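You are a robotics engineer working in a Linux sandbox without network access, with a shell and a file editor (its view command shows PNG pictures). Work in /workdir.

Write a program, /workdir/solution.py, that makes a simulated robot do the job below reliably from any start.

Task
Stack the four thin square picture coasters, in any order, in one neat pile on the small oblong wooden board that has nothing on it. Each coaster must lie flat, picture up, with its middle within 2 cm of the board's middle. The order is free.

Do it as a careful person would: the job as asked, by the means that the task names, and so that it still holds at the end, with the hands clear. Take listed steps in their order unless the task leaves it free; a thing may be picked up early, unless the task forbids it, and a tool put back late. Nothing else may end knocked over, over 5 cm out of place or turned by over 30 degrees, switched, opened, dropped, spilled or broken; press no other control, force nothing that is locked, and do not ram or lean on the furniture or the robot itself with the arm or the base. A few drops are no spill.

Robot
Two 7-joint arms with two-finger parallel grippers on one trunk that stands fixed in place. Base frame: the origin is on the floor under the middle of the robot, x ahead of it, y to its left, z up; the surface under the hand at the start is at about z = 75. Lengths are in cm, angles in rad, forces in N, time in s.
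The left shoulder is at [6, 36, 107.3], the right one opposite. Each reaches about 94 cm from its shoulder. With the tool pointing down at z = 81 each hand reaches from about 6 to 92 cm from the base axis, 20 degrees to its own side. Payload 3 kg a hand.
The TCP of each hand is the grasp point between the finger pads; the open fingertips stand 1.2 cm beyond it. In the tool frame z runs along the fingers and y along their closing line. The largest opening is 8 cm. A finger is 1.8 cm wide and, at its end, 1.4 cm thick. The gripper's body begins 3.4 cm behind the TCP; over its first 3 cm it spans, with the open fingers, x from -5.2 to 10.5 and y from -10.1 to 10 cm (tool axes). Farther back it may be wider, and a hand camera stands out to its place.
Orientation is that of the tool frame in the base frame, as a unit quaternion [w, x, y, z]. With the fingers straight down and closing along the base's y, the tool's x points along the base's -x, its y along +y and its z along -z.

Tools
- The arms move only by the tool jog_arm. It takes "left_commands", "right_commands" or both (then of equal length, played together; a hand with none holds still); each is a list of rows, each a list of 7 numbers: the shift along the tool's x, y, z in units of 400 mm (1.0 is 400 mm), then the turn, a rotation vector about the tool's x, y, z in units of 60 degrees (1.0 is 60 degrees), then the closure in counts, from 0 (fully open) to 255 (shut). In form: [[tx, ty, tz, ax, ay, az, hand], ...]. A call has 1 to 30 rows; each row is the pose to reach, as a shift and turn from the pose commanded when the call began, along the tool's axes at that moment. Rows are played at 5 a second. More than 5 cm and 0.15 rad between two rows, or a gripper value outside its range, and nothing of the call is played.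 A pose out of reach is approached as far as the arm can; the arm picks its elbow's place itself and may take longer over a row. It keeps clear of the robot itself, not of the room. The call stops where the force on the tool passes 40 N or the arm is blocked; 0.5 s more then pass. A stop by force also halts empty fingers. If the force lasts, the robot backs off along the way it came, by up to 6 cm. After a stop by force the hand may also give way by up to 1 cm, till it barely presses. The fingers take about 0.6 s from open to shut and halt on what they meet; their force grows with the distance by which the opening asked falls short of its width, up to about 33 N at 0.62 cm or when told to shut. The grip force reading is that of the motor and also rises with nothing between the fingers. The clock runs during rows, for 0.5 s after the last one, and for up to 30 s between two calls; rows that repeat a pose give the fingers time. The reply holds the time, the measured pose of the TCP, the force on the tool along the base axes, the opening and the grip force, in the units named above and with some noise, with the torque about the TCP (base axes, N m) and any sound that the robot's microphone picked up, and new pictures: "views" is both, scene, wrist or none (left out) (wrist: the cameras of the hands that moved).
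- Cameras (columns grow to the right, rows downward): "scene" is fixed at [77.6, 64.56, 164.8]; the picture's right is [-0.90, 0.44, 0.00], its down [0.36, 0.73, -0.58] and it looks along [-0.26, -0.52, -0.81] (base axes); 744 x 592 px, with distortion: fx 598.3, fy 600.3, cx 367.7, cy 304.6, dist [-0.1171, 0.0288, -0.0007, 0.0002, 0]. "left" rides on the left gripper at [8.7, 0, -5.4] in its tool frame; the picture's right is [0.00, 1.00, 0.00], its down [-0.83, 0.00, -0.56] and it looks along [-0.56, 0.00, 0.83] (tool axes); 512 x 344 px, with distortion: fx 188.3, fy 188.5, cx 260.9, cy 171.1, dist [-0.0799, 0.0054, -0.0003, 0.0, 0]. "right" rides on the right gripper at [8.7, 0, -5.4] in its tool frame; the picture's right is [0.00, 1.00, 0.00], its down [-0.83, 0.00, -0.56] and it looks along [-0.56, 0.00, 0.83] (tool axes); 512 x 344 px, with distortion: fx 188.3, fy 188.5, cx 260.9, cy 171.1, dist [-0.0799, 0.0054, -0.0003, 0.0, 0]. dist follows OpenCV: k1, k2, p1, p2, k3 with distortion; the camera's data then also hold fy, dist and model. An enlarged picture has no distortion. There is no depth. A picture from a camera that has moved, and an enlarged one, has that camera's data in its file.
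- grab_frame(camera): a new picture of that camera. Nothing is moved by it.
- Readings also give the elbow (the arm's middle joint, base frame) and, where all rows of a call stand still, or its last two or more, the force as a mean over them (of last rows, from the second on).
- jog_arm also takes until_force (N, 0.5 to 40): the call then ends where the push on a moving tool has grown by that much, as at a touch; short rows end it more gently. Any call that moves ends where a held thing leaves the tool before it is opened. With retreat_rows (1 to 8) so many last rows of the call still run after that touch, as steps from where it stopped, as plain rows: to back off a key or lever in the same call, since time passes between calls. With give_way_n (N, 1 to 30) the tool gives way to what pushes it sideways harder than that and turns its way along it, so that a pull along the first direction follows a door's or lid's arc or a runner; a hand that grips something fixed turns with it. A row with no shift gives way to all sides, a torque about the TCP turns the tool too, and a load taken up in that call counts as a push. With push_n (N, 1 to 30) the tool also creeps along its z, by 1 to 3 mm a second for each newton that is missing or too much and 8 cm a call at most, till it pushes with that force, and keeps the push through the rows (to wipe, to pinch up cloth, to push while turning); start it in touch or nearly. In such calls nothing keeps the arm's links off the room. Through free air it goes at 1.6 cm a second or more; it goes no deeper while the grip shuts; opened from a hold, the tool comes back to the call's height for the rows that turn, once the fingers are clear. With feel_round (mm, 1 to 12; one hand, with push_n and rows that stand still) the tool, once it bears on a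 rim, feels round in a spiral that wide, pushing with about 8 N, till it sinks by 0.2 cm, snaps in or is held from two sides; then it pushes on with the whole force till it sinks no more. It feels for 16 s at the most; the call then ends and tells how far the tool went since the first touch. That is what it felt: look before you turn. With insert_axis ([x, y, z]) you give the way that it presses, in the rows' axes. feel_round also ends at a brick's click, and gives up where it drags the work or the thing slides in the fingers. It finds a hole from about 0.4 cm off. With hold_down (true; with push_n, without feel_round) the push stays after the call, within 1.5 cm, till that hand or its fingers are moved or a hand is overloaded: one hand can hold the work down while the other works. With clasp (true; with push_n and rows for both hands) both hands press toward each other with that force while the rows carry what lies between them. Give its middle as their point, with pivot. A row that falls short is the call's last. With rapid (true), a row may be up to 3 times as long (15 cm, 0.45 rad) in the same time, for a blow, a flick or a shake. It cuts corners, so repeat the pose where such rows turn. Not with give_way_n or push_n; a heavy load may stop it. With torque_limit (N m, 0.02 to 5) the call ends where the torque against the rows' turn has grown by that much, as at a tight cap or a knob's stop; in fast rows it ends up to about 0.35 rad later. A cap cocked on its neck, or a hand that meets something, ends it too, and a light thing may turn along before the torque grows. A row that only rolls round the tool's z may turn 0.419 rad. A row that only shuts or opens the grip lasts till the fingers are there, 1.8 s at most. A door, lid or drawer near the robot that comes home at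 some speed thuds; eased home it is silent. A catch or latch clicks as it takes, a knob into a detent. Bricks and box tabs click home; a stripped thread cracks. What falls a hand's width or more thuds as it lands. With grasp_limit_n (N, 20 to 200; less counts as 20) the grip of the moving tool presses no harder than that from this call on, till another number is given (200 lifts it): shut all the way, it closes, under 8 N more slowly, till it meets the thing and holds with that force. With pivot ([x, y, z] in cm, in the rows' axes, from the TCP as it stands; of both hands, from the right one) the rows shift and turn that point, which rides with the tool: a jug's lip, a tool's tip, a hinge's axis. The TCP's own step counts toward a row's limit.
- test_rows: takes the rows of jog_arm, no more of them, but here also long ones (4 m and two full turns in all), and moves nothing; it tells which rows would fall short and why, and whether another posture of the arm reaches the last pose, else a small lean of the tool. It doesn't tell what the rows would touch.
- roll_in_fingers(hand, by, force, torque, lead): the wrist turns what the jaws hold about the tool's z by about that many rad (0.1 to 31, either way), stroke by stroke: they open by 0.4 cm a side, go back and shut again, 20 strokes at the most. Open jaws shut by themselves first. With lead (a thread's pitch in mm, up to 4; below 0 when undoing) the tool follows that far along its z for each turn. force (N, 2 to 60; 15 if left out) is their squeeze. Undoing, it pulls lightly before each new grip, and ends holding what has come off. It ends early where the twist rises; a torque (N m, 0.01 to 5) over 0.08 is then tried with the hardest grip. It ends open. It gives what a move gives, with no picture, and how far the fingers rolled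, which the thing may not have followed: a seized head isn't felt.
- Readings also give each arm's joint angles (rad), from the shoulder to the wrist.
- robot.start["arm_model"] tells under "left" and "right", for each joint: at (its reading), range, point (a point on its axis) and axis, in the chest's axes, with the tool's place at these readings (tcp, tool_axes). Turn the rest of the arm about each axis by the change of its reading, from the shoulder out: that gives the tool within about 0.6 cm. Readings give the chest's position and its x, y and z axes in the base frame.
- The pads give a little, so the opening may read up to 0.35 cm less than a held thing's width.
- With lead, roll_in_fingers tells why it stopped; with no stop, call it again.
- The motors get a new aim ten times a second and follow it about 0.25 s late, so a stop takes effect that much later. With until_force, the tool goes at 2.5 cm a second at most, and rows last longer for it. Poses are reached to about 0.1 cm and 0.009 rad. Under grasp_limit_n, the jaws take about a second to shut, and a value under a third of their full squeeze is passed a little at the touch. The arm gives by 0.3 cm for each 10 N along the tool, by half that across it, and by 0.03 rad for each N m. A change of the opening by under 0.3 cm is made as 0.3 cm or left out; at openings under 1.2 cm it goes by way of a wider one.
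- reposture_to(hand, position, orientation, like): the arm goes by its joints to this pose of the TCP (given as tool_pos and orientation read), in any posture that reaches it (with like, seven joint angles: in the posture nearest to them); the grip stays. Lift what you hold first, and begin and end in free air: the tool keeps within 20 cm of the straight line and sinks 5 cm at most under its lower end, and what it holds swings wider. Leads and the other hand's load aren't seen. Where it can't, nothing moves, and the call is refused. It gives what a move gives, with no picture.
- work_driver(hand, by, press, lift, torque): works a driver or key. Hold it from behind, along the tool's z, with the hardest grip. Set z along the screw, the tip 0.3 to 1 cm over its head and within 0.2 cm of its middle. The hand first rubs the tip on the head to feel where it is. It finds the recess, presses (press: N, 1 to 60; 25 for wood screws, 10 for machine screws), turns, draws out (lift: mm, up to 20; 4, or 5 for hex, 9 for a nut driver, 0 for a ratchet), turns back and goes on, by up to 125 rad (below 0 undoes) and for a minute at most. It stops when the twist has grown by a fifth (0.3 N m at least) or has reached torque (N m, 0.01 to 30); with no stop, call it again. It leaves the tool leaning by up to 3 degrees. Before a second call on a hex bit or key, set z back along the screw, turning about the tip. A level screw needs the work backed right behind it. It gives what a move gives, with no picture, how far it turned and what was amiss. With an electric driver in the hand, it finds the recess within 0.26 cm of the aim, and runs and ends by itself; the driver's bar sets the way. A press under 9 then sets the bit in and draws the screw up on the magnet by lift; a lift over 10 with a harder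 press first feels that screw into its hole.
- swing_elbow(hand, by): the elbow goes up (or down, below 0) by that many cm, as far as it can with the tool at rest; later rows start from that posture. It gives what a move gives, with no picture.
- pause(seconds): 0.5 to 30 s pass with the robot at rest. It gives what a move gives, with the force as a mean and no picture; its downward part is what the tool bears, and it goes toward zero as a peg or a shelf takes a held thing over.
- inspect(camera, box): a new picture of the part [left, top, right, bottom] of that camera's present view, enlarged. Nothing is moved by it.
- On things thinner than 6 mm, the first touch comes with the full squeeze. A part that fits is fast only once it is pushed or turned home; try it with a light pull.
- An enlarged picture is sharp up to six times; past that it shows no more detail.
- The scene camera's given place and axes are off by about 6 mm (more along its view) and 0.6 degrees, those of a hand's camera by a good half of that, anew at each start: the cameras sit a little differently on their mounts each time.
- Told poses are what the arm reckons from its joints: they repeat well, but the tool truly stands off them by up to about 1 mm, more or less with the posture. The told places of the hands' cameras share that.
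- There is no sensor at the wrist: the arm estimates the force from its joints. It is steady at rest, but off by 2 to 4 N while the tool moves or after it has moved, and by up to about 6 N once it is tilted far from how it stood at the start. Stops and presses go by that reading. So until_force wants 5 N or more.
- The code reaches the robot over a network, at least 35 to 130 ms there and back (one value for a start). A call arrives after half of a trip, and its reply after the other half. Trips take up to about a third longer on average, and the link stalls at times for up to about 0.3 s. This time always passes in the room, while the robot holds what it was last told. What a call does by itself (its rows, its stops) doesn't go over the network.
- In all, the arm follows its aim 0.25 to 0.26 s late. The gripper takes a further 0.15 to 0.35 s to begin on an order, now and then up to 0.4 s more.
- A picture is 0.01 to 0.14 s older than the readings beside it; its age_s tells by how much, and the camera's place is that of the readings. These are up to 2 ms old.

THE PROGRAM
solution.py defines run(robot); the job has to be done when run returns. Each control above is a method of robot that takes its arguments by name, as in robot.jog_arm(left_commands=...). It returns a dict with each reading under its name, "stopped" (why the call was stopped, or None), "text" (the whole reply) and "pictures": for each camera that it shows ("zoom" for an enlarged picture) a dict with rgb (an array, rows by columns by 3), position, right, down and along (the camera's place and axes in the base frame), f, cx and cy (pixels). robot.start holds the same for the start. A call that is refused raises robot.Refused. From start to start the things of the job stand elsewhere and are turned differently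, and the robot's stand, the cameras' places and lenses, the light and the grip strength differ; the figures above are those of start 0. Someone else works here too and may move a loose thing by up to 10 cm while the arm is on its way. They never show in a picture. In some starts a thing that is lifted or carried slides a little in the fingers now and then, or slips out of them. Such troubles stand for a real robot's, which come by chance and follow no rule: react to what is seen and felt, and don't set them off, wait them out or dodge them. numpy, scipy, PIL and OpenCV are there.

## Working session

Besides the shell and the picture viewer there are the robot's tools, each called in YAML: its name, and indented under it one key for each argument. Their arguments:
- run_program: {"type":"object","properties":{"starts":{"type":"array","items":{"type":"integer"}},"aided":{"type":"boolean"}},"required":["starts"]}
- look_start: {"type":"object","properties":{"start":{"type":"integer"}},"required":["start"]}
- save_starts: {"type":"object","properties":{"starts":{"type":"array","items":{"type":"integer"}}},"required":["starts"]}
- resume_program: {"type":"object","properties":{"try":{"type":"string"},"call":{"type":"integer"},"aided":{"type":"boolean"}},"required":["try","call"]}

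Start 0 reads:
clock: 0.0
left_tool_pos: [52.15, 31.44, 97.53]
left_orientation: [0.0, 0.0, 1.0, 0.0]
left_ft_force: [0.0, 0.0, 0.0]
left_moment: [0.0, 0.0, 0.0]
left_grip_width: 8.0
left_finger_force: 0.1
left_joint angles: [0.03, -0.113, 0.068, 2.471, 0.012, 0.784, 0.091]
left_elbow: [10.6, 35.3, 139.61]
right_tool_pos: [50.86, -13.97, 97.61]
right_orientation: [0.0, 0.0, 1.0, 0.0]
right_ft_force: [0.0, 0.0, 0.0]
right_moment: [0.0, 0.0, 0.0]
right_grip_width: 8.0
right_finger_force: 0.0
right_joint angles: [0.325, -0.014, 0.131, 2.351, 0.002, 0.805, 0.456]
right_elbow: [13.0, -32.5, 139.0]
chest position: [0.01, 0.02, 107.3]
chest axes: [[1.0, 0.0, 0.0], [0.0, 1.0, 0.0], [0.0, 0.0, 1.0]]
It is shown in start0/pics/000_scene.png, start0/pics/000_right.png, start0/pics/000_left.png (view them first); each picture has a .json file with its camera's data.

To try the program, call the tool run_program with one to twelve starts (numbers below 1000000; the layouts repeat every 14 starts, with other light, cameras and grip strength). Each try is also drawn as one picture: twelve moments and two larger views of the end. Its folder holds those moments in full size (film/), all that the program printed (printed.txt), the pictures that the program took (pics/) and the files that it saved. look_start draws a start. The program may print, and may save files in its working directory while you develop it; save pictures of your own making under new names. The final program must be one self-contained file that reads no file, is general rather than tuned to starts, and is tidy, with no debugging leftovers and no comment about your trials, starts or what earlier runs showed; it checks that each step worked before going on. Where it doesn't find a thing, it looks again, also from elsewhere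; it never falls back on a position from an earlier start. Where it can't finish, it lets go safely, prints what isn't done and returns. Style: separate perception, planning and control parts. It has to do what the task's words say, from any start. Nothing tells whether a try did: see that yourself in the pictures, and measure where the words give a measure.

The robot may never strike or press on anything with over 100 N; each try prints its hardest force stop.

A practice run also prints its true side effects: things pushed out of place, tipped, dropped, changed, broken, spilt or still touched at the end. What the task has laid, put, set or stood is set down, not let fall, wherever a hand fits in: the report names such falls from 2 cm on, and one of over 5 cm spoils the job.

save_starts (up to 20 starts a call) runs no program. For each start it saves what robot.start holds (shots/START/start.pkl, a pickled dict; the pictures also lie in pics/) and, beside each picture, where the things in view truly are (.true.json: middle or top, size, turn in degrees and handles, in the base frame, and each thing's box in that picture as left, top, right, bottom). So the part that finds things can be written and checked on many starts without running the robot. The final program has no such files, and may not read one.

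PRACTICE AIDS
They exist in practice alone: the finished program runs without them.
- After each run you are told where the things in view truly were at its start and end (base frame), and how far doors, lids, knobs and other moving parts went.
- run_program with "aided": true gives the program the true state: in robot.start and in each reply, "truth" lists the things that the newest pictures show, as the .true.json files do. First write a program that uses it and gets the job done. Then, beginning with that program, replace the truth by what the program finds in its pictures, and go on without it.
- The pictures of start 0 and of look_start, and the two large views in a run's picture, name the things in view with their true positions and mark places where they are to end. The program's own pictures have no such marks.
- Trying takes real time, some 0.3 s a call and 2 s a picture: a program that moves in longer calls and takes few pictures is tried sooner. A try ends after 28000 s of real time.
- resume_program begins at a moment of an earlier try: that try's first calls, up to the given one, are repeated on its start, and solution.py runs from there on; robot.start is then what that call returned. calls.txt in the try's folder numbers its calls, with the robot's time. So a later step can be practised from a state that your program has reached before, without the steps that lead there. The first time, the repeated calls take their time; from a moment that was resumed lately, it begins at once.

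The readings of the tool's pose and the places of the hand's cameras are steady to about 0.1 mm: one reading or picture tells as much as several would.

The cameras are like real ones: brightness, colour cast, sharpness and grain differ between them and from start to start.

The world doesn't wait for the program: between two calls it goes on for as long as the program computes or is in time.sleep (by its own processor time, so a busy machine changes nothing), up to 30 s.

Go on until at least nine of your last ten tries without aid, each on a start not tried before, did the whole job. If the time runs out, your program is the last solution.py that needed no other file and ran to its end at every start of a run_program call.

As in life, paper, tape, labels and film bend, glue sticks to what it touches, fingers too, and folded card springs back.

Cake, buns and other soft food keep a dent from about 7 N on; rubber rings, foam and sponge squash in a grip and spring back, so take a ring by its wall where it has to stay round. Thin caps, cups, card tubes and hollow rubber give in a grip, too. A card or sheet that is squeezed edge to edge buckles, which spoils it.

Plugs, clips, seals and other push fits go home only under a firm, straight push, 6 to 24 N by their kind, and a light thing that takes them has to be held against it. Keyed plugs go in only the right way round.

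```bash
cd /workdir && ls -laR . | head -50 && cat start0/pics/*.json
```

```text
.:
total 16
drwxr-xr-x  4 agent agent 4096 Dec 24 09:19 .
drwxr-xr-x 22 root  root  4096 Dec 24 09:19 ..
drwxr-xr-x  2 agent agent 4096 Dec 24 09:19 pics
drwxr-xr-x  3 agent agent 4096 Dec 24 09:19 start0

./pics:
total 8
drwxr-xr-x 2 agent agent 4096 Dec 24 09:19 .
drwxr-xr-x 4 agent agent 4096 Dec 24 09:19 ..

./start0:
total 12
drwxr-xr-x 3 agent agent 4096 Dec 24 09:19 .
drwxr-xr-x 4 agent agent 4096 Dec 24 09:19 ..
drwxr-xr-x 2 agent agent 4096 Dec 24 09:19 pics

./start0/pics:
total 1092
drwxr-xr-x 2 agent agent   4096 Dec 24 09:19 .
drwxr-xr-x 3 agent agent   4096 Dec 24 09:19 ..
-rw-r--r-- 1 agent agent    271 Jan  1  1970 000_left.json
-rw-r--r-- 1 agent agent 212617 Jan  1  1970 000_left.png
-rw-r--r-- 1 agent agent    271 Jan  1  1970 000_right.json
-rw-r--r-- 1 agent agent 216467 Jan  1  1970 000_right.png
-rw-r--r-- 1 agent agent    271 Jan  1  1970 000_scene.json
-rw-r--r-- 1 agent agent 665407 Jan  1  1970 000_scene.png
{"position": [43.52, 31.43, 102.92], "right": [0.0011, 1.0, -0.0004], "down": [0.8262, -0.0007, 0.5634], "along": [0.5634, -0.0009, -0.8262], "f": 188.3, "cx": 260.9, "cy": 171.1, "fy": 188.5, "dist": [-0.0799, 0.0054, -0.0003, 0.0, 0], "model": "radial", "age_s": 0.028}{"position": [42.18, -13.89, 102.94], "right": [0.0015, 1.0, -0.0001], "down": [0.8263, -0.0013, 0.5632], "along": [0.5632, -0.0009, -0.8263], "f": 188.3, "cx": 260.9, "cy": 171.1, "fy": 188.5, "dist": [-0.0799, 0.0054, -0.0003, 0.0, 0], "model": "radial", "age_s": 0.02}{"position": [77.6, 64.56, 164.8], "right": [-0.896, 0.444, 0.0], "down": [0.3613, 0.7291, -0.5813], "along": [-0.2581, -0.5209, -0.8137], "f": 598.3, "cx": 367.7, "cy": 304.6, "fy": 600.3, "dist": [-0.1171, 0.0288, -0.0007, 0.0002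, 0], "model": "radial", "age_s": 0.019}
```

View /workdir/start0/pics/000_scene.png

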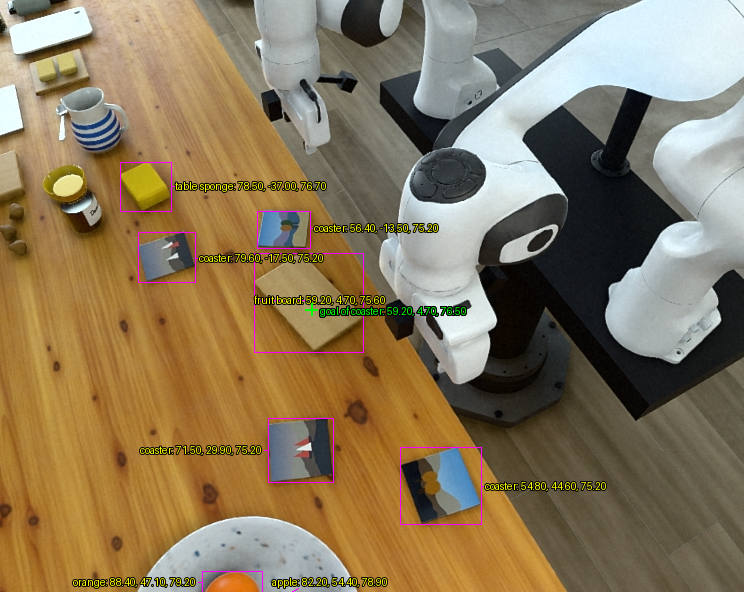

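View /workdir/start0/pics/000_right.png

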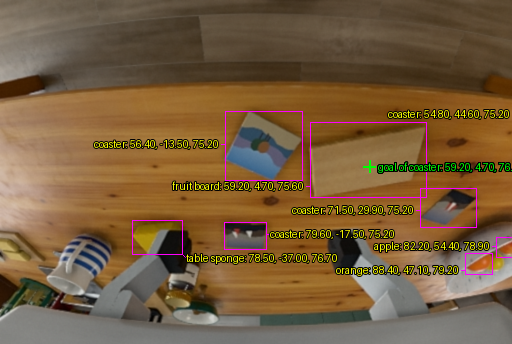

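View /workdir/start0/pics/000_left.png

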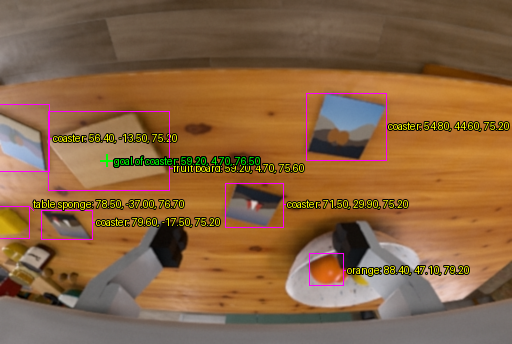

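save_starts:
  starts: [0,1,2,3,4,5,6,7,8,9,10,11,12,13,14,15,16,17,18,19]

```text
shots/0: start.pkl, pics/000_scene.true.json, pics/000_right.true.json, pics/000_left.true.json
shots/1: start.pkl, pics/000_scene.true.json, pics/000_right.true.json, pics/000_left.true.json
shots/2: start.pkl, pics/000_scene.true.json, pics/000_right.true.json, pics/000_left.true.json
shots/3: start.pkl, pics/000_scene.true.json, pics/000_right.true.json, pics/000_left.true.json
shots/4: start.pkl, pics/000_scene.true.json, pics/000_right.true.json, pics/000_left.true.json
shots/5: start.pkl, pics/000_scene.true.json, pics/000_right.true.json, pics/000_left.true.json
shots/6: start.pkl, pics/000_scene.true.json, pics/000_right.true.json, pics/000_left.true.json
shots/7: start.pkl, pics/000_scene.true.json, pics/000_right.true.json, pics/000_left.true.json
shots/8: start.pkl, pics/000_scene.true.json, pics/000_right.true.json, pics/000_left.true.json
shots/9: start.pkl, pics/000_scene.true.json, pics/000_right.true.json, pics/000_left.true.json
shots/10: start.pkl, pics/000_scene.true.json, pics/000_right.true.json, pics/000_left.true.json
shots/11: start.pkl, pics/000_scene.true.json, pics/000_right.true.json, pics/000_left.true.json
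shots/12: start.pkl, pics/000_scene.true.json, pics/000_right.true.json, pics/000_left.true.json
shots/13: start.pkl, pics/000_scene.true.json, pics/000_right.true.json, pics/000_left.true.json
shots/14: start.pkl, pics/000_scene.true.json, pics/000_right.true.json, pics/000_left.true.json
shots/15: start.pkl, pics/000_scene.true.json, pics/000_right.true.json, pics/000_left.true.json
shots/16: start.pkl, pics/000_scene.true.json, pics/000_right.true.json, pics/000_left.true.json
shots/17: start.pkl, pics/000_scene.true.json, pics/000_right.true.json, pics/000_left.true.json
shots/18: start.pkl, pics/000_scene.true.json, pics/000_right.true.json, pics/000_left.true.json
shots/19: start.pkl, pics/000_scene.true.json, pics/000_right.true.json, pics/000_left.true.json
```

```bash
cd /workdir && ls shots/0 shots/0/pics && cat shots/0/pics/000_scene.true.json && python3 -c "
import pickle
d=pickle.load(open('shots/0/start.pkl','rb'))
for k,v in d.items():
    if k=='pictures':
        for c,p in v.items(): print(c,{a:(b if a!='rgb' else b.shape) for a,b in p.items()})
    else: print(k,':',v)
"; nproc; free -g; python3 -c "import cv2,scipy,numpy,sys;print(cv2.__version__,scipy.__version__,numpy.__version__,sys.version)"; pip list 2>/dev/null
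```

```text
shots/0:
pics
start.pkl

shots/0/pics:
000_left.json
000_left.png
000_left.true.json
000_right.json
000_right.png
000_right.true.json
000_scene.json
000_scene.png
000_scene.true.json
{"time_s": 0.0, "things": [{"name": "coaster", "centre": [56.4, -13.5, 75.2], "size": [9.5, 9.5, 0.5], "yaw": -118.0, "tilt": 0, "foot_top_z": [75.0, 75.5], "box": [257, 211, 310, 248]}, {"name": "fruit board", "centre": [59.2, 4.7, 75.6], "size": [19.0, 11.0, 1.2], "yaw": -78.0, "tilt": 0, "foot_top_z": [75.0, 76.2], "box": [254, 253, 363, 352]}, {"name": "coaster", "centre": [54.8, 44.6, 75.2], "size": [9.5, 9.5, 0.5], "yaw": 81.0, "tilt": 0, "foot_top_z": [75.0, 75.5], "box": [400, 447, 481, 524]}, {"name": "coaster", "centre": [79.6, -17.5, 75.2], "size": [9.5, 9.5, 0.5], "yaw": -94.0, "tilt": 0, "foot_top_z": [75.0, 75.5], "box": [138, 232, 195, 282]}, {"name": "coaster", "centre": [71.5, 29.9, 75.2], "size": [9.5, 9.5, 0.5], "yaw": -109.0, "tilt": 0, "foot_top_z": [75.0, 75.5], "box": [268, 418, 333, 482]}, {"name": "table sponge", "centre": [78.5, -37.0, 76.7], "corners": [[74.5, -32.8, 76.9], [76.2, -42.3, 76.9], [82.5, -41.2, 76.9], [80.8, -31.7, 76.9]], "top_z": 78.4, "box": [120, 162, 171, 211]}, {"name": "apple", "centre": [82.2, 54.4, 78.9], "size": [7.2, 7.2, 6.6], "yaw": 132.0, "tilt": 10, "foot_top_z": [75.0, 82.9], "box": [272, 602, 324, 624]}, {"name": "orange", "centre": [88.4, 47.1, 79.2], "size": [7.8, 7.8, 7.4], "yaw": 134.0, "tilt": 20, "foot_top_z": [73.9, 84.5], "box": [202, 571, 262, 623]}]}stopped : None
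text : clock: 0.0
left_tool_pos: [52.15, 31.44, 97.53]
left_orientation: [0.0, 0.0, 1.0, 0.0]
left_ft_force: [0.0, 0.0, 0.0]
left_moment: [0.0, 0.0, 0.0]
left_grip_width: 8.0
left_finger_force: 0.1
left_joint angles: [0.03, -0.113, 0.068, 2.471, 0.012, 0.784, 0.091]
left_elbow: [10.6, 35.3, 139.61]
right_tool_pos: [50.86, -13.97, 97.61]
right_orientation: [0.0, 0.0, 1.0, 0.0]
right_ft_force: [0.0, 0.0, 0.0]
right_moment: [0.0, 0.0, 0.0]
right_grip_width: 8.0
right_finger_force: 0.0
right_joint angles: [0.325, -0.014, 0.131, 2.351, 0.002, 0.805, 0.456]
right_elbow: [13.0, -32.5, 139.0]
chest position: [0.01, 0.02, 107.3]
chest axes: [[1.0, 0.0, 0.0], [0.0, 1.0, 0.0], [0.0, 0.0, 1.0]]
clock : 0.0
left_tool_pos : [52.15, 31.44, 97.53]
left_orientation : [0.0, 0.0, 1.0, 0.0]
left_ft_force : [0.0, 0.0, 0.0]
left_moment : [0.0, 0.0, 0.0]
left_grip_width : 8.0
left_finger_force : 0.1
left_joint angles : [0.03, -0.113, 0.068, 2.471, 0.012, 0.784, 0.091]
left_elbow : [10.6, 35.3, 139.61]
right_tool_pos : [50.86, -13.97, 97.61]
right_orientation : [0.0, 0.0, 1.0, 0.0]
right_ft_force : [0.0, 0.0, 0.0]
right_moment : [0.0, 0.0, 0.0]
right_grip_width : 8.0
right_finger_force : 0.0
right_joint angles : [0.325, -0.014, 0.131, 2.351, 0.002, 0.805, 0.456]
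right_elbow : [13.0, -32.5, 139.0]
chest position : [0.01, 0.02, 107.3]
chest axes : [[1.0, 0.0, 0.0], [0.0, 1.0, 0.0], [0.0, 0.0, 1.0]]
scene {'position': array([ 77.6 ,  64.56, 164.8 ]), 'right': array([-0.896,  0.444,  0.   ]), 'down': array([ 0.3613,  0.7291, -0.5813]), 'along': array([-0.2581, -0.5209, -0.8137]), 'f': 598.3, 'cx': 367.7, 'cy': 304.6, 'fy': 600.3, 'dist': array([-0.1171,  0.0288, -0.0007,  0.0002,  0.    ]), 'model': 'radial', 'age_s': 0.019, 'rgb': (592, 744, 3)}
right {'position': array([ 42.18, -13.89, 102.94]), 'right': array([ 1.5e-03,  1.0e+00, -1.0e-04]), 'down': array([ 0.8263, -0.0013,  0.5632]), 'along': array([ 0.5632, -0.0009, -0.8263]), 'f': 188.3, 'cx': 260.9, 'cy': 171.1, 'fy': 188.5, 'dist': array([-0.0799,  0.0054, -0.0003,  0.    ,  0.    ]), 'model': 'radial', 'age_s': 0.02, 'rgb': (344, 512, 3)}
left {'position': array([ 43.52,  31.43, 102.92]), 'right': array([ 1.1e-03,  1.0e+00, -4.0e-04]), 'down': array([ 8.262e-01, -7.000e-04,  5.634e-01]), 'along': array([ 0.5634, -0.0009, -0.8262]), 'f': 188.3, 'cx': 260.9, 'cy': 171.1, 'fy': 188.5, 'dist': array([-0.0799,  0.0054, -0.0003,  0.    ,  0.    ]), 'model': 'radial', 'age_s': 0.028, 'rgb': (344, 512, 3)}
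arm_model : {'left': {'at': [0.03054, -0.11362, 0.06807, 2.47208, 0.01187, 0.78313, 0.09006], 'range': [[-2.86234, 2.86234], [-1.72788, 1.72788], [-2.86234, 2.86234], [0.10472, 3.03687], [-2.86234, 2.86234], [-0.57596, 3.12414], [-3.64774, 2.07694]], 'point': [[6.0, 36.0, 0.0], [6.0, 36.0, 0.0], [2.42, 36.11, 31.4], [10.57, 35.3, 32.33], [43.36, 32.24, 10.93], [43.36, 32.24, 10.93], [52.13, 31.44, 0.23]], 'axis': [[0.0, 0.0, -1.0], [0.0305, 0.9995, 0.0], [0.1134, -0.0035, -0.9935], [0.0979, 0.9952, 0.0077], [-0.7025, 0.0636, 0.7089], [0.0896, 0.996, -0.0007], [0.0002, 0.0007, 1.0]], 'slides': [False, False, False, False, False, False, False], 'tcp': [52.13, 31.44, -9.77], 'tool_axes': [[-1.0, -0.0004, 0.0002], [-0.0004, 1.0, -0.0007], [-0.0002, -0.0007, -1.0]]}, 'right': {'at': [0.32533, -0.01396, 0.1316, 2.35148, 0.00227, 0.8039, 0.45571], 'range': [[-2.86234, 2.86234], [-1.72788, 1.72788], [-2.86234, 2.86234], [0.10472, 3.03687], [-2.86234, 2.86234], [-0.57596, 3.12414], [-3.64774, 2.07694]], 'point': [[6.0, -36.0, 0.0], [6.0, -36.0, 0.0], [5.58, -36.14, 31.6], [12.99, -32.5, 31.71], [42.96, -17.81, 11.01], [42.96, -17.81, 11.01], [50.86, -13.95, 0.31]], 'axis': [[0.0, 0.0, 1.0], [-0.3195, 0.9476, 0.0], [-0.0132, -0.0044, 0.9999], [-0.4411, 0.8975, -0.0018], [0.6468, 0.3165, -0.6939], [-0.4396, 0.8982, -0.0002], [0.0, -0.0002, -1.0]], 'slides': [False, False, False, False, False, False, False], 'tcp': [50.86, -13.95, -9.69], 'tool_axes': [[-1.0, 0.0004, 0.0], [0.0004, 1.0, -0.0002], [0.0, -0.0002, -1.0]]}}
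2
               total        used        free      shared  buff/cache   available
Mem:               3           0           3           0           0           3
Swap:              0           0           0
4.12.0 1.16.1 2.3.5 3.13.15 (main, Aug  5 2026, 12:25:43) [GCC 15.3.0]
```

```bash
cd /workdir && cat > /tmp/list.py <<'E'
import json,pickle,sys
for s in range(20):
    d=pickle.load(open(f'shots/{s}/start.pkl','rb'))
    print('== start',s,d['left_tool_pos'],d['right_tool_pos'],d['chest position'],d['pictures']['scene']['position'],d['pictures']['scene']['along'],d['pictures']['scene']['f'],d['pictures']['scene']['rgb'].shape,d['pictures']['left']['f'],d['pictures']['left']['rgb'].shape)
    seen={}
    for c in ['scene','left','right']:
        for t in json.load(open(f'shots/{s}/pics/000_{c}.true.json'))['things']:
            k=(t['name'],tuple(t['centre']))
            seen.setdefault(k,[t,[]])[1].append(c)
    for k,(t,cs) in sorted(seen.items()):
        print('  ',t['name'],t['centre'],t.get('size'),t.get('yaw'),t.get('tilt'),t.get('foot_top_z'),cs)
E
python3 /tmp/list.py
```

```text
== start 0 [52.15, 31.44, 97.53] [50.86, -13.97, 97.61] [0.01, 0.02, 107.3] [ 77.6   64.56 164.8 ] [-0.2581 -0.5209 -0.8137] 598.3 (592, 744, 3) 188.3 (344, 512, 3)
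   apple [82.2, 54.4, 78.9] [7.2, 7.2, 6.6] 132.0 10 [75.0, 82.9] ['scene', 'left', 'right']
   coaster [54.8, 44.6, 75.2] [9.5, 9.5, 0.5] 81.0 0 [75.0, 75.5] ['scene', 'left', 'right']
   coaster [56.4, -13.5, 75.2] [9.5, 9.5, 0.5] -118.0 0 [75.0, 75.5] ['scene', 'left', 'right']
   coaster [71.5, 29.9, 75.2] [9.5, 9.5, 0.5] -109.0 0 [75.0, 75.5] ['scene', 'left', 'right']
   coaster [79.6, -17.5, 75.2] [9.5, 9.5, 0.5] -94.0 0 [75.0, 75.5] ['scene', 'left', 'right']
   fruit board [59.2, 4.7, 75.6] [19.0, 11.0, 1.2] -78.0 0 [75.0, 76.2] ['scene', 'left', 'right']
   orange [88.4, 47.1, 79.2] [7.8, 7.8, 7.4] 134.0 20 [73.9, 84.5] ['scene', 'left', 'right']
   table sponge [78.5, -37.0, 76.7] None None None None ['scene', 'left', 'right']
== start 1 [53.74, 21.88, 101.71] [59.83, -27.0, 96.24] [0.0, -0.03, 107.3] [124.54   3.86 146.63] [-0.7075 -0.1059 -0.6987] 591.9 (592, 744, 3) 188.3 (344, 512, 3)
   apple [72.2, 44.5, 78.9] [7.2, 7.2, 6.6] 132.0 10 [75.0, 82.9] ['scene', 'left', 'right']
   clementine [82.9, 42.0, 78.2] [6.0, 6.0, 5.0] 129.0 19 [74.5, 81.9] ['scene', 'left', 'right']
   coaster [48.0, -16.4, 75.2] [9.5, 9.5, 0.5] 69.0 0 [75.0, 75.5] ['scene', 'left', 'right']
   coaster [53.9, -1.4, 75.2] [9.5, 9.5, 0.5] 86.0 0 [75.0, 75.5] ['scene', 'left', 'right']
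   coaster [56.1, 20.5, 75.2] [9.5, 9.5, 0.5] 168.0 0 [75.0, 75.5] ['scene', 'left', 'right']
   coaster [80.2, -24.7, 75.2] [9.5, 9.5, 0.5] -20.0 0 [75.0, 75.5] ['scene', 'left', 'right']
   damson jam jar [82.0, -44.0, 80.1] [7.0, 7.0, 10.3] -100.0 0 [75.0, 85.3] ['scene', 'left', 'right']
   fruit board [82.4, -5.8, 75.6] [19.0, 11.0, 1.2] -11.0 0 [75.0, 76.2] ['scene', 'left', 'right']
   lid [82.0, -44.0, 84.9] [6.0, 5.9, 1.5] -100.0 0 [84.1, 85.6] ['scene', 'left', 'right']
   orange [78.3, 37.1, 79.2] [7.8, 7.8, 7.4] 134.0 20 [73.9, 84.5] ['scene', 'left', 'right']
   shell dish [84.0, -56.0, 76.5] [9.0, 9.0, 3.0] 90.0 0 [75.0, 78.0] ['scene', 'left', 'right']
   speckled bowl [78.2, 42.5, 79.1] [30.2, 29.4, 8.2] 90.0 0 [75.0, 83.2] ['scene', 'left', 'right']
   table sponge [68.5, -47.0, 76.7] None None None None ['scene', 'left', 'right']
   walnut [96.2, -42.6, 76.3] [3.6, 3.1, 3.0] -17.0 25 [73.9, 78.6] ['scene', 'left', 'right']
== start 2 [48.96, 21.44, 98.39] [58.6, -23.97, 98.37] [0.01, -0.01, 107.29] [122.96 -38.92 144.62] [-0.7165  0.3078 -0.626 ] 640.9 (592, 744, 3) 188.3 (344, 512, 3)
   coaster [52.2, 36.6, 75.2] [9.5, 9.5, 0.5] -114.0 0 [75.0, 75.5] ['scene', 'left', 'right']
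   coaster [52.4, -23.4, 75.2] [9.5, 9.5, 0.5] -71.0 0 [75.0, 75.5] ['scene', 'left', 'right']
   coaster [58.7, -42.4, 75.2] [9.5, 9.5, 0.5] 48.0 0 [75.0, 75.5] ['scene', 'left', 'right']
   coaster [68.6, 17.5, 75.2] [9.5, 9.5, 0.5] 7.0 0 [75.0, 75.5] ['scene', 'left', 'right']
   damson jam jar [92.0, -39.0, 80.1] [7.0, 7.0, 10.3] -100.0 0 [75.0, 85.3] ['scene', 'left', 'right']
   fruit board [70.8, 0.2, 75.6] [19.0, 11.0, 1.2] 151.0 0 [75.0, 76.2] ['scene', 'left', 'right']
   lid [92.0, -39.0, 84.9] [6.0, 5.9, 1.5] -100.0 0 [84.1, 85.6] ['scene', 'left', 'right']
   table sponge [78.5, -42.0, 76.7] None None None None ['scene', 'left', 'right']
== start 3 [46.14, 25.43, 97.93] [64.34, -21.45, 100.57] [-0.01, 0.01, 107.29] [ 98.08  68.45 147.17] [-0.5006 -0.5674 -0.6538] 603.4 (592, 744, 3) 188.3 (344, 512, 3)
   coaster [61.0, -36.3, 75.2] [9.5, 9.5, 0.5] -68.0 0 [75.0, 75.5] ['scene', 'left', 'right']
   coaster [61.6, 45.1, 75.2] [9.5, 9.5, 0.5] -71.0 0 [75.0, 75.5] ['scene', 'left', 'right']
   coaster [62.4, -9.4, 75.2] [9.5, 9.5, 0.5] 21.0 0 [75.0, 75.5] ['scene', 'left', 'right']
   coaster [78.5, 6.1, 75.2] [9.5, 9.5, 0.5] -4.0 0 [75.0, 75.5] ['scene', 'left', 'right']
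   damson jam jar [92.0, -34.0, 80.1] [7.0, 7.0, 10.3] -100.0 0 [75.0, 85.3] ['scene', 'left', 'right']
   fruit board [57.9, 7.4, 75.6] [19.0, 11.0, 1.2] 20.0 0 [75.0, 76.2] ['scene', 'left', 'right']
   lid [92.0, -34.0, 84.9] [6.0, 5.9, 1.5] -100.0 0 [84.1, 85.6] ['scene', 'left', 'right']
   table sponge [78.5, -37.0, 76.7] None None None None ['scene', 'left', 'right']
== start 4 [56.27, 24.91, 97.81] [59.13, -25.87, 103.04] [-0.01, -0.02, 107.31] [109.08  43.46 148.95] [-0.6203 -0.4331 -0.6539] 631.8 (592, 744, 3) 188.3 (344, 512, 3)
   apple [67.2, 49.5, 78.9] [7.2, 7.2, 6.6] 132.0 10 [75.0, 82.9] ['scene', 'left', 'right']
   clementine [77.9, 47.0, 78.2] [6.0, 6.0, 5.0] 129.0 19 [74.5, 81.9] ['scene', 'left', 'right']
   coaster [40.8, 27.0, 75.2] [9.5, 9.5, 0.5] -98.0 0 [75.0, 75.5] ['scene', 'left', 'right']
   coaster [45.4, -10.9, 75.2] [9.5, 9.5, 0.5] -1.0 0 [75.0, 75.5] ['scene', 'left', 'right']
   coaster [46.4, 1.6, 75.2] [9.5, 9.5, 0.5] -100.0 0 [75.0, 75.5] ['scene', 'left', 'right']
   coaster [60.9, -26.0, 75.2] [9.5, 9.5, 0.5] -177.0 0 [75.0, 75.5] ['scene', 'left', 'right']
   cream jug [67.6, -62.2, 81.0] [13.6, 10.1, 12.1] 150.0 0 [75.0, 87.1] ['scene', 'left', 'right']
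   damson jam jar [77.0, -39.0, 80.1] [7.0, 7.0, 10.3] -100.0 0 [75.0, 85.3] ['scene', 'left', 'right']
   fruit board [79.6, -6.6, 75.6] [19.0, 11.0, 1.2] -169.0 0 [75.0, 76.2] ['scene', 'left', 'right']
   lemon [77.8, 53.6, 78.5] [6.2, 6.2, 6.6] 124.0 77 [73.6, 83.5] ['scene', 'left', 'right']
   lid [77.0, -39.0, 84.9] [6.0, 5.9, 1.5] -100.0 0 [84.1, 85.6] ['scene', 'left', 'right']
   orange [73.3, 42.1, 79.2] [7.8, 7.8, 7.4] 134.0 20 [73.9, 84.5] ['scene', 'left', 'right']
   shell dish [79.0, -51.0, 76.5] [9.0, 9.0, 3.0] 90.0 0 [75.0, 78.0] ['scene', 'left', 'right']
   speckled bowl [73.2, 47.5, 79.1] [30.2, 29.4, 8.2] 90.0 0 [75.0, 83.2] ['scene', 'left', 'right']
   table sponge [63.5, -42.0, 76.7] None None None None ['scene', 'left', 'right']
   walnut [91.2, -37.6, 76.3] [3.6, 3.1, 3.0] -17.0 25 [73.9, 78.6] ['scene', 'left', 'right']
== start 5 [60.35, 17.14, 95.65] [49.55, -23.82, 95.23] [-0.01, 0.0, 107.3] [128.    15.8  141.46] [-0.7065 -0.2331 -0.6682] 639.1 (592, 744, 3) 188.3 (344, 512, 3)
   coaster [52.3, 18.4, 75.2] [9.5, 9.5, 0.5] -8.0 0 [75.0, 75.5] ['scene', 'left', 'right']
   coaster [63.4, -27.3, 75.2] [9.5, 9.5, 0.5] 159.0 0 [75.0, 75.5] ['scene', 'left', 'right']
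   coaster [86.8, -17.6, 75.2] [9.5, 9.5, 0.5] 77.0 0 [75.0, 75.5] ['scene', 'left', 'right']
   coaster [87.4, 6.3, 75.2] [9.5, 9.5, 0.5] 118.0 0 [75.0, 75.5] ['scene', 'left', 'right']
   fruit board [59.4, -1.4, 75.6] [19.0, 11.0, 1.2] 16.0 0 [75.0, 76.2] ['scene', 'left', 'right']
   lid [92.0, -29.0, 84.9] [6.0, 5.9, 1.5] -100.0 0 [84.1, 85.6] ['scene', 'left', 'right']
   table sponge [78.5, -32.0, 76.7] None None None None ['scene', 'left', 'right']
== start 6 [47.4, 21.86, 101.98] [58.24, -26.4, 103.72] [0.01, 0.0, 107.31] [126.15   7.23 159.97] [-0.644  -0.0735 -0.7615] 567.8 (592, 744, 3) 188.3 (344, 512, 3)
   coaster [46.8, -29.7, 75.2] [9.5, 9.5, 0.5] -28.0 0 [75.0, 75.5] ['scene', 'left', 'right']
   coaster [51.8, 40.8, 75.2] [9.5, 9.5, 0.5] 166.0 0 [75.0, 75.5] ['scene', 'left', 'right']
   coaster [63.4, -41.2, 75.2] [9.5, 9.5, 0.5] -100.0 0 [75.0, 75.5] ['scene', 'left', 'right']
   coaster [88.0, 20.3, 75.2] [9.5, 9.5, 0.5] 135.0 0 [75.0, 75.5] ['scene', 'left', 'right']
   damson jam jar [87.0, -39.0, 80.1] [7.0, 7.0, 10.3] -100.0 0 [75.0, 85.3] ['scene', 'left', 'right']
   fruit board [51.9, 1.9, 75.6] [19.0, 11.0, 1.2] 178.0 0 [75.0, 76.2] ['scene', 'left', 'right']
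   lid [87.0, -39.0, 84.9] [6.0, 5.9, 1.5] -100.0 0 [84.1, 85.6] ['scene', 'left', 'right']
   table sponge [73.5, -42.0, 76.7] None None None None ['scene', 'left', 'right']
== start 7 [48.19, 20.72, 103.81] [48.36, -21.44, 98.86] [-0.0, 0.01, 107.3] [112.63  49.33 137.61] [-0.5634 -0.5257 -0.6374] 603.5 (592, 744, 3) 188.3 (344, 512, 3)
   coaster [56.4, -13.0, 75.2] [9.5, 9.5, 0.5] 3.0 0 [75.0, 75.5] ['scene', 'left', 'right']
   coaster [60.3, 17.8, 75.2] [9.5, 9.5, 0.5] -59.0 0 [75.0, 75.5] ['scene', 'left', 'right']
   coaster [77.5, -17.1, 75.2] [9.5, 9.5, 0.5] -171.0 0 [75.0, 75.5] ['scene', 'left', 'right']
   coaster [83.1, 26.0, 75.2] [9.5, 9.5, 0.5] -36.0 0 [75.0, 75.5] ['scene', 'left', 'right']
   fruit board [73.6, -3.1, 75.6] [19.0, 11.0, 1.2] 3.0 0 [75.0, 76.2] ['scene', 'left', 'right']
   table sponge [78.5, -37.0, 76.7] None None None None ['scene', 'left', 'right']
== start 8 [50.27, 23.97, 95.42] [55.53, -17.04, 99.61] [0.0, 0.01, 107.31] [ 91.25 -56.87 168.08] [-0.4393  0.4466 -0.7795] 577.1 (592, 744, 3) 188.3 (344, 512, 3)
   apple [72.2, 54.5, 78.9] [7.2, 7.2, 6.6] 132.0 10 [75.0, 82.9] ['scene', 'left', 'right']
   coaster [41.8, -41.6, 75.2] [9.5, 9.5, 0.5] -70.0 0 [75.0, 75.5] ['scene', 'left', 'right']
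   coaster [45.4, 38.4, 75.2] [9.5, 9.5, 0.5] -139.0 0 [75.0, 75.5] ['scene', 'left', 'right']
   coaster [47.9, 22.6, 75.2] [9.5, 9.5, 0.5] 142.0 0 [75.0, 75.5] ['scene', 'left', 'right']
   coaster [66.7, -14.7, 75.2] [9.5, 9.5, 0.5] -22.0 0 [75.0, 75.5] ['scene', 'left', 'right']
   damson jam jar [82.0, -34.0, 80.1] [7.0, 7.0, 10.3] -100.0 0 [75.0, 85.3] ['scene', 'left', 'right']
   fruit board [83.8, 3.8, 75.6] [19.0, 11.0, 1.2] 143.0 0 [75.0, 76.2] ['scene', 'left', 'right']
   lid [82.0, -34.0, 84.9] [6.0, 5.9, 1.5] -100.0 0 [84.1, 85.6] ['scene', 'left', 'right']
   orange [78.3, 47.1, 79.2] [7.8, 7.8, 7.4] 134.0 20 [73.9, 84.5] ['scene', 'left', 'right']
   speckled bowl [78.2, 52.5, 79.1] [30.2, 29.4, 8.2] 90.0 0 [75.0, 83.2] ['scene', 'left', 'right']
   table sponge [68.5, -37.0, 76.7] None None None None ['scene', 'left', 'right']
== start 9 [64.59, 20.92, 97.06] [57.66, -39.04, 95.06] [-0.01, -0.0, 107.3] [106.88  51.64 147.27] [-0.5493 -0.5591 -0.6211] 579.2 (592, 744, 3) 188.3 (344, 512, 3)
   apple [77.2, 49.5, 78.9] [7.2, 7.2, 6.6] 132.0 10 [75.0, 82.9] ['scene', 'left', 'right']
   clementine [87.9, 47.0, 78.2] [6.0, 6.0, 5.0] 129.0 19 [74.5, 81.9] ['scene', 'left', 'right']
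   coaster [48.2, 22.3, 75.2] [9.5, 9.5, 0.5] -31.0 0 [75.0, 75.5] ['scene', 'left', 'right']
   coaster [60.7, -43.5, 75.2] [9.5, 9.5, 0.5] 29.0 0 [75.0, 75.5] ['scene', 'left', 'right']
   coaster [64.1, -1.7, 75.2] [9.5, 9.5, 0.5] 6.0 0 [75.0, 75.5] ['scene', 'left', 'right']
   coaster [83.6, -28.1, 75.2] [9.5, 9.5, 0.5] -79.0 0 [75.0, 75.5] ['scene', 'left', 'right']
   cream jug [77.6, -62.2, 81.0] [13.6, 10.1, 12.1] 150.0 0 [75.0, 87.1] ['scene', 'left', 'right']
   damson jam jar [87.0, -39.0, 80.1] [7.0, 7.0, 10.3] -100.0 0 [75.0, 85.3] ['scene', 'left', 'right']
   fruit board [84.9, 0.3, 75.6] [19.0, 11.0, 1.2] 15.0 0 [75.0, 76.2] ['scene', 'left', 'right']
   lemon [87.8, 53.6, 78.5] [6.2, 6.2, 6.6] 124.0 77 [73.6, 83.5] ['scene', 'left', 'right']
   lid [87.0, -39.0, 84.9] [6.0, 5.9, 1.5] -100.0 0 [84.1, 85.6] ['scene', 'left', 'right']
   orange [83.3, 42.1, 79.2] [7.8, 7.8, 7.4] 134.0 20 [73.9, 84.5] ['scene', 'left', 'right']
   shell dish [89.0, -51.0, 76.5] [9.0, 9.0, 3.0] 90.0 0 [75.0, 78.0] ['scene', 'left', 'right']
   speckled bowl [83.2, 47.5, 79.1] [30.2, 29.4, 8.2] 90.0 0 [75.0, 83.2] ['scene', 'left', 'right']
   table sponge [73.5, -42.0, 76.7] None None None None ['scene', 'left', 'right']
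== start 10 [48.71, 27.01, 103.08] [56.61, -20.24, 96.07] [0.02, -0.01, 107.29] [116.02  33.59 153.09] [-0.6182 -0.2902 -0.7305] 663.9 (592, 744, 3) 188.3 (344, 512, 3)
   coaster [51.1, 36.2, 75.2] [9.5, 9.5, 0.5] -65.0 0 [75.0, 75.5] ['scene', 'left', 'right']
   coaster [64.7, -12.1, 75.2] [9.5, 9.5, 0.5] 79.0 0 [75.0, 75.5] ['scene', 'left', 'right']
   coaster [79.7, 12.8, 75.2] [9.5, 9.5, 0.5] -48.0 0 [75.0, 75.5] ['scene', 'left', 'right']
   coaster [80.2, -14.7, 75.2] [9.5, 9.5, 0.5] 176.0 0 [75.0, 75.5] ['scene', 'left', 'right']
   cream jug [77.6, -52.2, 81.0] [13.6, 10.1, 12.1] 150.0 0 [75.0, 87.1] ['scene', 'left', 'right']
   damson jam jar [87.0, -29.0, 80.1] [7.0, 7.0, 10.3] -100.0 0 [75.0, 85.3] ['scene', 'left', 'right']
   fruit board [52.7, 12.9, 75.6] [19.0, 11.0, 1.2] 132.0 0 [75.0, 76.2] ['scene', 'left', 'right']
   lid [87.0, -29.0, 84.9] [6.0, 5.9, 1.5] -100.0 0 [84.1, 85.6] ['scene', 'left', 'right']
   shell dish [89.0, -41.0, 76.5] [9.0, 9.0, 3.0] 90.0 0 [75.0, 78.0] ['scene', 'left', 'right']
   table sponge [73.5, -32.0, 76.7] None None None None ['scene', 'left', 'right']
== start 11 [47.94, 34.83, 100.98] [47.95, -7.6, 101.8] [0.02, -0.0, 107.31] [ 97.36  65.95 154.87] [-0.4687 -0.4731 -0.746 ] 568.6 (592, 744, 3) 188.3 (344, 512, 3)
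   apple [77.2, 59.5, 78.9] [7.2, 7.2, 6.6] 132.0 10 [75.0, 82.9] ['scene', 'left', 'right']
   coaster [46.0, 43.4, 75.2] [9.5, 9.5, 0.5] -13.0 0 [75.0, 75.5] ['scene', 'left', 'right']
   coaster [53.9, -9.7, 75.2] [9.5, 9.5, 0.5] -170.0 0 [75.0, 75.5] ['scene', 'left', 'right']
   coaster [68.7, -9.0, 75.2] [9.5, 9.5, 0.5] -85.0 0 [75.0, 75.5] ['scene', 'left', 'right']
   coaster [91.3, 29.1, 75.2] [9.5, 9.5, 0.5] 29.0 0 [75.0, 75.5] ['scene', 'left', 'right']
   fruit board [59.1, 11.3, 75.6] [19.0, 11.0, 1.2] -56.0 0 [75.0, 76.2] ['scene', 'left', 'right']
   table sponge [73.5, -32.0, 76.7] None None None None ['scene', 'left', 'right']
== start 12 [49.03, 23.48, 98.53] [59.63, -26.44, 102.75] [-0.01, 0.0, 107.33] [ 83.85  57.82 129.47] [-0.474  -0.6761 -0.5641] 598.5 (592, 744, 3) 188.3 (344, 512, 3)
   coaster [46.3, 17.8, 75.2] [9.5, 9.5, 0.5] -106.0 0 [75.0, 75.5] ['scene', 'left', 'right']
   coaster [50.5, -32.3, 75.2] [9.5, 9.5, 0.5] 107.0 0 [75.0, 75.5] ['scene', 'left', 'right']
   coaster [60.2, -17.1, 75.2] [9.5, 9.5, 0.5] 79.0 0 [75.0, 75.5] ['scene', 'left', 'right']
   coaster [66.4, 20.2, 75.2] [9.5, 9.5, 0.5] -39.0 0 [75.0, 75.5] ['scene', 'left', 'right']
   cream jug [77.6, -57.2, 81.0] [13.6, 10.1, 12.1] 150.0 0 [75.0, 87.1] ['scene', 'left', 'right']
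   damson jam jar [87.0, -34.0, 80.1] [7.0, 7.0, 10.3] -100.0 0 [75.0, 85.3] ['scene', 'left', 'right']
   fruit board [65.9, -0.3, 75.6] [19.0, 11.0, 1.2] -7.0 0 [75.0, 76.2] ['scene', 'left', 'right']
   lid [87.0, -34.0, 84.9] [6.0, 5.9, 1.5] -100.0 0 [84.1, 85.6] ['scene', 'left', 'right']
   shell dish [89.0, -46.0, 76.5] [9.0, 9.0, 3.0] 90.0 0 [75.0, 78.0] ['scene', 'left', 'right']
   table sponge [73.5, -37.0, 76.7] None None None None ['scene', 'left', 'right']
== start 13 [54.13, 21.22, 102.71] [59.77, -22.9, 97.67] [-0.0, 0.01, 107.33] [133.21  -4.26 159.2 ] [-0.69    0.0377 -0.7229] 557.5 (592, 744, 3) 188.3 (344, 512, 3)
   coaster [52.2, 48.0, 75.2] [9.5, 9.5, 0.5] -120.0 0 [75.0, 75.5] ['scene', 'left', 'right']
   coaster [63.2, -28.6, 75.2] [9.5, 9.5, 0.5] 99.0 0 [75.0, 75.5] ['scene', 'left', 'right']
   coaster [65.5, -42.0, 75.2] [9.5, 9.5, 0.5] 69.0 0 [75.0, 75.5] ['scene', 'left', 'right']
   coaster [89.3, 33.0, 75.2] [9.5, 9.5, 0.5] -96.0 0 [75.0, 75.5] ['scene', 'left', 'right']
   cream jug [82.6, -52.2, 81.0] [13.6, 10.1, 12.1] 150.0 0 [75.0, 87.1] ['scene', 'left', 'right']
   damson jam jar [92.0, -29.0, 80.1] [7.0, 7.0, 10.3] -100.0 0 [75.0, 85.3] ['scene', 'left', 'right']
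   fruit board [71.2, 12.0, 75.6] [19.0, 11.0, 1.2] 180.0 0 [75.0, 76.2] ['scene', 'left', 'right']
   lid [92.0, -29.0, 84.9] [6.0, 5.9, 1.5] -100.0 0 [84.1, 85.6] ['scene', 'left', 'right']
   shell dish [94.0, -41.0, 76.5] [9.0, 9.0, 3.0] 90.0 0 [75.0, 78.0] ['scene', 'left', 'right']
   table sponge [78.5, -32.0, 76.7] None None None None ['scene', 'left', 'right']
== start 14 [58.73, 28.75, 100.9] [58.84, -18.13, 95.58] [0.01, -0.01, 107.3] [112.38  57.29 150.41] [-0.5855 -0.4769 -0.6555] 610.3 (592, 744, 3) 188.3 (344, 512, 3)
   apple [82.2, 54.5, 78.9] [7.2, 7.2, 6.6] 132.0 10 [75.0, 82.9] ['scene', 'left', 'right']
   coaster [54.8, 44.6, 75.2] [9.5, 9.5, 0.5] 81.0 0 [75.0, 75.5] ['scene', 'left', 'right']
   coaster [56.4, -13.5, 75.2] [9.5, 9.5, 0.5] -118.0 0 [75.0, 75.5] ['scene', 'left', 'right']
   coaster [71.5, 29.9, 75.2] [9.5, 9.5, 0.5] -109.0 0 [75.0, 75.5] ['scene', 'left', 'right']
   coaster [79.6, -17.5, 75.2] [9.5, 9.5, 0.5] -94.0 0 [75.0, 75.5] ['scene', 'left', 'right']
   damson jam jar [92.0, -34.0, 80.1] [7.0, 7.0, 10.3] -100.0 0 [75.0, 85.3] ['scene', 'left', 'right']
   fruit board [59.2, 4.7, 75.6] [19.0, 11.0, 1.2] -77.0 0 [75.0, 76.2] ['scene', 'left', 'right']
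   lid [92.0, -34.0, 84.9] [6.0, 5.9, 1.5] -100.0 0 [84.1, 85.6] ['scene', 'left', 'right']
   orange [88.3, 47.1, 79.2] [7.8, 7.8, 7.4] 134.0 20 [73.9, 84.5] ['scene', 'left', 'right']
   speckled bowl [88.2, 52.5, 79.1] [30.2, 29.4, 8.2] 90.0 0 [75.0, 83.2] ['scene', 'left', 'right']
   table sponge [78.5, -37.0, 76.7] None None None None ['scene', 'left', 'right']
== start 15 [55.5, 17.14, 97.41] [49.59, -24.92, 104.49] [0.0, -0.01, 107.29] [108.06  40.37 147.89] [-0.5741 -0.4832 -0.661 ] 631.5 (592, 744, 3) 188.3 (344, 512, 3)
   apple [72.2, 44.5, 78.9] [7.2, 7.2, 6.6] 132.0 10 [75.0, 82.9] ['scene', 'left', 'right']
   clementine [82.9, 42.0, 78.2] [6.0, 6.0, 5.0] 129.0 19 [74.5, 81.9] ['scene', 'left', 'right']
   coaster [48.0, -16.4, 75.2] [9.5, 9.5, 0.5] 69.0 0 [75.0, 75.5] ['scene', 'left', 'right']
   coaster [53.9, -1.4, 75.2] [9.5, 9.5, 0.5] 86.0 0 [75.0, 75.5] ['scene', 'left', 'right']
   coaster [56.1, 20.5, 75.2] [9.5, 9.5, 0.5] 168.0 0 [75.0, 75.5] ['scene', 'left', 'right']
   coaster [80.2, -24.7, 75.2] [9.5, 9.5, 0.5] -20.0 0 [75.0, 75.5] ['scene', 'left', 'right']
   fruit board [82.4, -5.8, 75.6] [19.0, 11.0, 1.2] -11.0 0 [75.0, 76.2] ['scene', 'left', 'right']
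   lid [82.0, -44.0, 84.9] [6.0, 5.9, 1.5] -100.0 0 [84.1, 85.6] ['scene', 'left', 'right']
   orange [78.3, 37.1, 79.2] [7.8, 7.8, 7.4] 134.0 20 [73.9, 84.5] ['scene', 'left', 'right']
   speckled bowl [78.2, 42.5, 79.1] [30.2, 29.4, 8.2] 90.0 0 [75.0, 83.2] ['scene', 'left', 'right']
   table sponge [68.5, -47.0, 76.7] None None None None ['scene', 'left', 'right']
== start 16 [57.82, 17.0, 95.94] [47.24, -20.7, 96.35] [0.0, -0.01, 107.31] [119.76 -51.5  138.44] [-0.7081  0.4133 -0.5725] 655.4 (592, 744, 3) 188.3 (344, 512, 3)
   apple [82.2, 49.4, 78.9] [7.2, 7.2, 6.6] 132.0 10 [75.0, 82.9] ['scene', 'left', 'right']
   coaster [52.2, 36.6, 75.2] [9.5, 9.5, 0.5] -114.0 0 [75.0, 75.5] ['scene', 'left', 'right']
   coaster [52.4, -23.4, 75.2] [9.5, 9.5, 0.5] -71.0 0 [75.0, 75.5] ['scene', 'left', 'right']
   coaster [58.7, -42.4, 75.2] [9.5, 9.5, 0.5] 48.0 0 [75.0, 75.5] ['scene', 'left', 'right']
   coaster [68.6, 17.5, 75.2] [9.5, 9.5, 0.5] 7.0 0 [75.0, 75.5] ['scene', 'left', 'right']
   fruit board [70.8, 0.2, 75.6] [19.0, 11.0, 1.2] 151.0 0 [75.0, 76.2] ['scene', 'left', 'right']
   orange [88.4, 42.1, 79.2] [7.8, 7.8, 7.4] 134.0 20 [73.9, 84.5] ['scene', 'left', 'right']
   table sponge [78.5, -42.0, 76.7] None None None None ['scene', 'left', 'right']
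== start 17 [52.39, 26.56, 100.41] [64.9, -19.46, 100.75] [-0.0, 0.01, 107.31] [126.75 -18.22 151.37] [-0.7046  0.1997 -0.6809] 567.6 (592, 744, 3) 188.3 (344, 512, 3)
   coaster [61.0, -36.3, 75.2] [9.5, 9.5, 0.5] -68.0 0 [75.0, 75.5] ['scene', 'left', 'right']
   coaster [61.6, 45.1, 75.2] [9.5, 9.5, 0.5] -71.0 0 [75.0, 75.5] ['scene', 'left', 'right']
   coaster [62.4, -9.4, 75.2] [9.5, 9.5, 0.5] 21.0 0 [75.0, 75.5] ['scene', 'left', 'right']
   coaster [78.5, 6.1, 75.2] [9.5, 9.5, 0.5] -4.0 0 [75.0, 75.5] ['scene', 'left', 'right']
   damson jam jar [92.0, -34.0, 80.1] [7.0, 7.0, 10.3] -100.0 0 [75.0, 85.3] ['scene', 'left', 'right']
   fruit board [57.9, 7.4, 75.6] [19.0, 11.0, 1.2] 20.0 0 [75.0, 76.2] ['scene', 'left', 'right']
   lid [92.0, -34.0, 84.9] [6.0, 5.9, 1.5] -100.0 0 [84.1, 85.6] ['scene', 'left', 'right']
   table sponge [78.5, -37.0, 76.7] None None None None ['scene', 'left', 'right']
== start 18 [53.93, 17.61, 96.09] [58.01, -33.1, 102.97] [0.0, 0.01, 107.3] [127.31  24.43 139.12] [-0.7666 -0.257  -0.5884] 697.4 (592, 744, 3) 188.3 (344, 512, 3)
   apple [67.2, 49.5, 78.9] [7.2, 7.2, 6.6] 132.0 10 [75.0, 82.9] ['scene', 'left', 'right']
   clementine [77.9, 47.0, 78.2] [6.0, 6.0, 5.0] 129.0 19 [74.5, 81.9] ['scene', 'left', 'right']
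   coaster [40.8, 27.0, 75.2] [9.5, 9.5, 0.5] -98.0 0 [75.0, 75.5] ['scene', 'left', 'right']
   coaster [45.4, -10.9, 75.2] [9.5, 9.5, 0.5] -1.0 0 [75.0, 75.5] ['scene', 'left', 'right']
   coaster [46.4, 1.6, 75.2] [9.5, 9.5, 0.5] -100.0 0 [75.0, 75.5] ['scene', 'left', 'right']
   coaster [60.9, -26.0, 75.2] [9.5, 9.5, 0.5] -177.0 0 [75.0, 75.5] ['scene', 'left', 'right']
   cream jug [67.6, -62.2, 81.0] [13.6, 10.1, 12.1] 150.0 0 [75.0, 87.1] ['scene', 'left', 'right']
   damson jam jar [77.0, -39.0, 80.1] [7.0, 7.0, 10.3] -100.0 0 [75.0, 85.3] ['scene', 'left', 'right']
   fruit board [79.6, -6.6, 75.6] [19.0, 11.0, 1.2] -169.0 0 [75.0, 76.2] ['scene', 'left', 'right']
   lid [77.0, -39.0, 84.9] [6.0, 5.9, 1.5] -100.0 0 [84.1, 85.6] ['scene', 'left', 'right']
   orange [73.3, 42.1, 79.2] [7.8, 7.8, 7.4] 134.0 20 [73.9, 84.5] ['scene', 'left', 'right']
   shell dish [79.0, -51.0, 76.5] [9.0, 9.0, 3.0] 90.0 0 [75.0, 78.0] ['scene', 'left', 'right']
   speckled bowl [73.2, 47.5, 79.1] [30.2, 29.4, 8.2] 90.0 0 [75.0, 83.2] ['scene', 'left', 'right']
   table sponge [63.5, -42.0, 76.7] None None None None ['scene', 'left', 'right']
   walnut [90.3, -48.0, 76.3] [3.6, 3.1, 3.0] -117.0 25 [73.9, 78.6] ['scene', 'left', 'right']
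   walnut [91.2, -37.6, 76.3] [3.6, 3.1, 3.0] -17.0 25 [73.9, 78.6] ['scene', 'left', 'right']
== start 19 [64.89, 20.64, 97.64] [45.31, -28.44, 97.03] [-0.01, 0.01, 107.3] [120.86 -30.24 147.81] [-0.6353  0.2722 -0.7227] 539.2 (592, 744, 3) 188.3 (344, 512, 3)
   coaster [52.3, 18.4, 75.2] [9.5, 9.5, 0.5] -8.0 0 [75.0, 75.5] ['scene', 'left', 'right']
   coaster [63.4, -27.3, 75.2] [9.5, 9.5, 0.5] 159.0 0 [75.0, 75.5] ['scene', 'left', 'right']
   coaster [86.8, -17.6, 75.2] [9.5, 9.5, 0.5] 77.0 0 [75.0, 75.5] ['scene', 'left', 'right']
   coaster [87.4, 6.3, 75.2] [9.5, 9.5, 0.5] 118.0 0 [75.0, 75.5] ['scene', 'left', 'right']
   fruit board [59.4, -1.4, 75.6] [19.0, 11.0, 1.2] 16.0 0 [75.0, 76.2] ['scene', 'left', 'right']
   orange [88.3, 52.1, 79.2] [7.8, 7.8, 7.4] 134.0 20 [73.9, 84.5] ['scene', 'left', 'right']
   table sponge [78.5, -32.0, 76.7] None None None None ['scene', 'left', 'right']
```

```bash
cd /workdir && mkdir -p my && python3 -c "
from PIL import Image
for k in range(4):
    W=Image.new('RGB',(744*2,592*2))
    for i in range(4):
        s=k*4+i
        im=Image.open(f'shots/{s}/pics/000_scene.png')
        W.paste(im,((i%2)*744,(i//2)*592))
    W.save(f'my/scenes{k}.png')
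"
```

```text
(no output)
```

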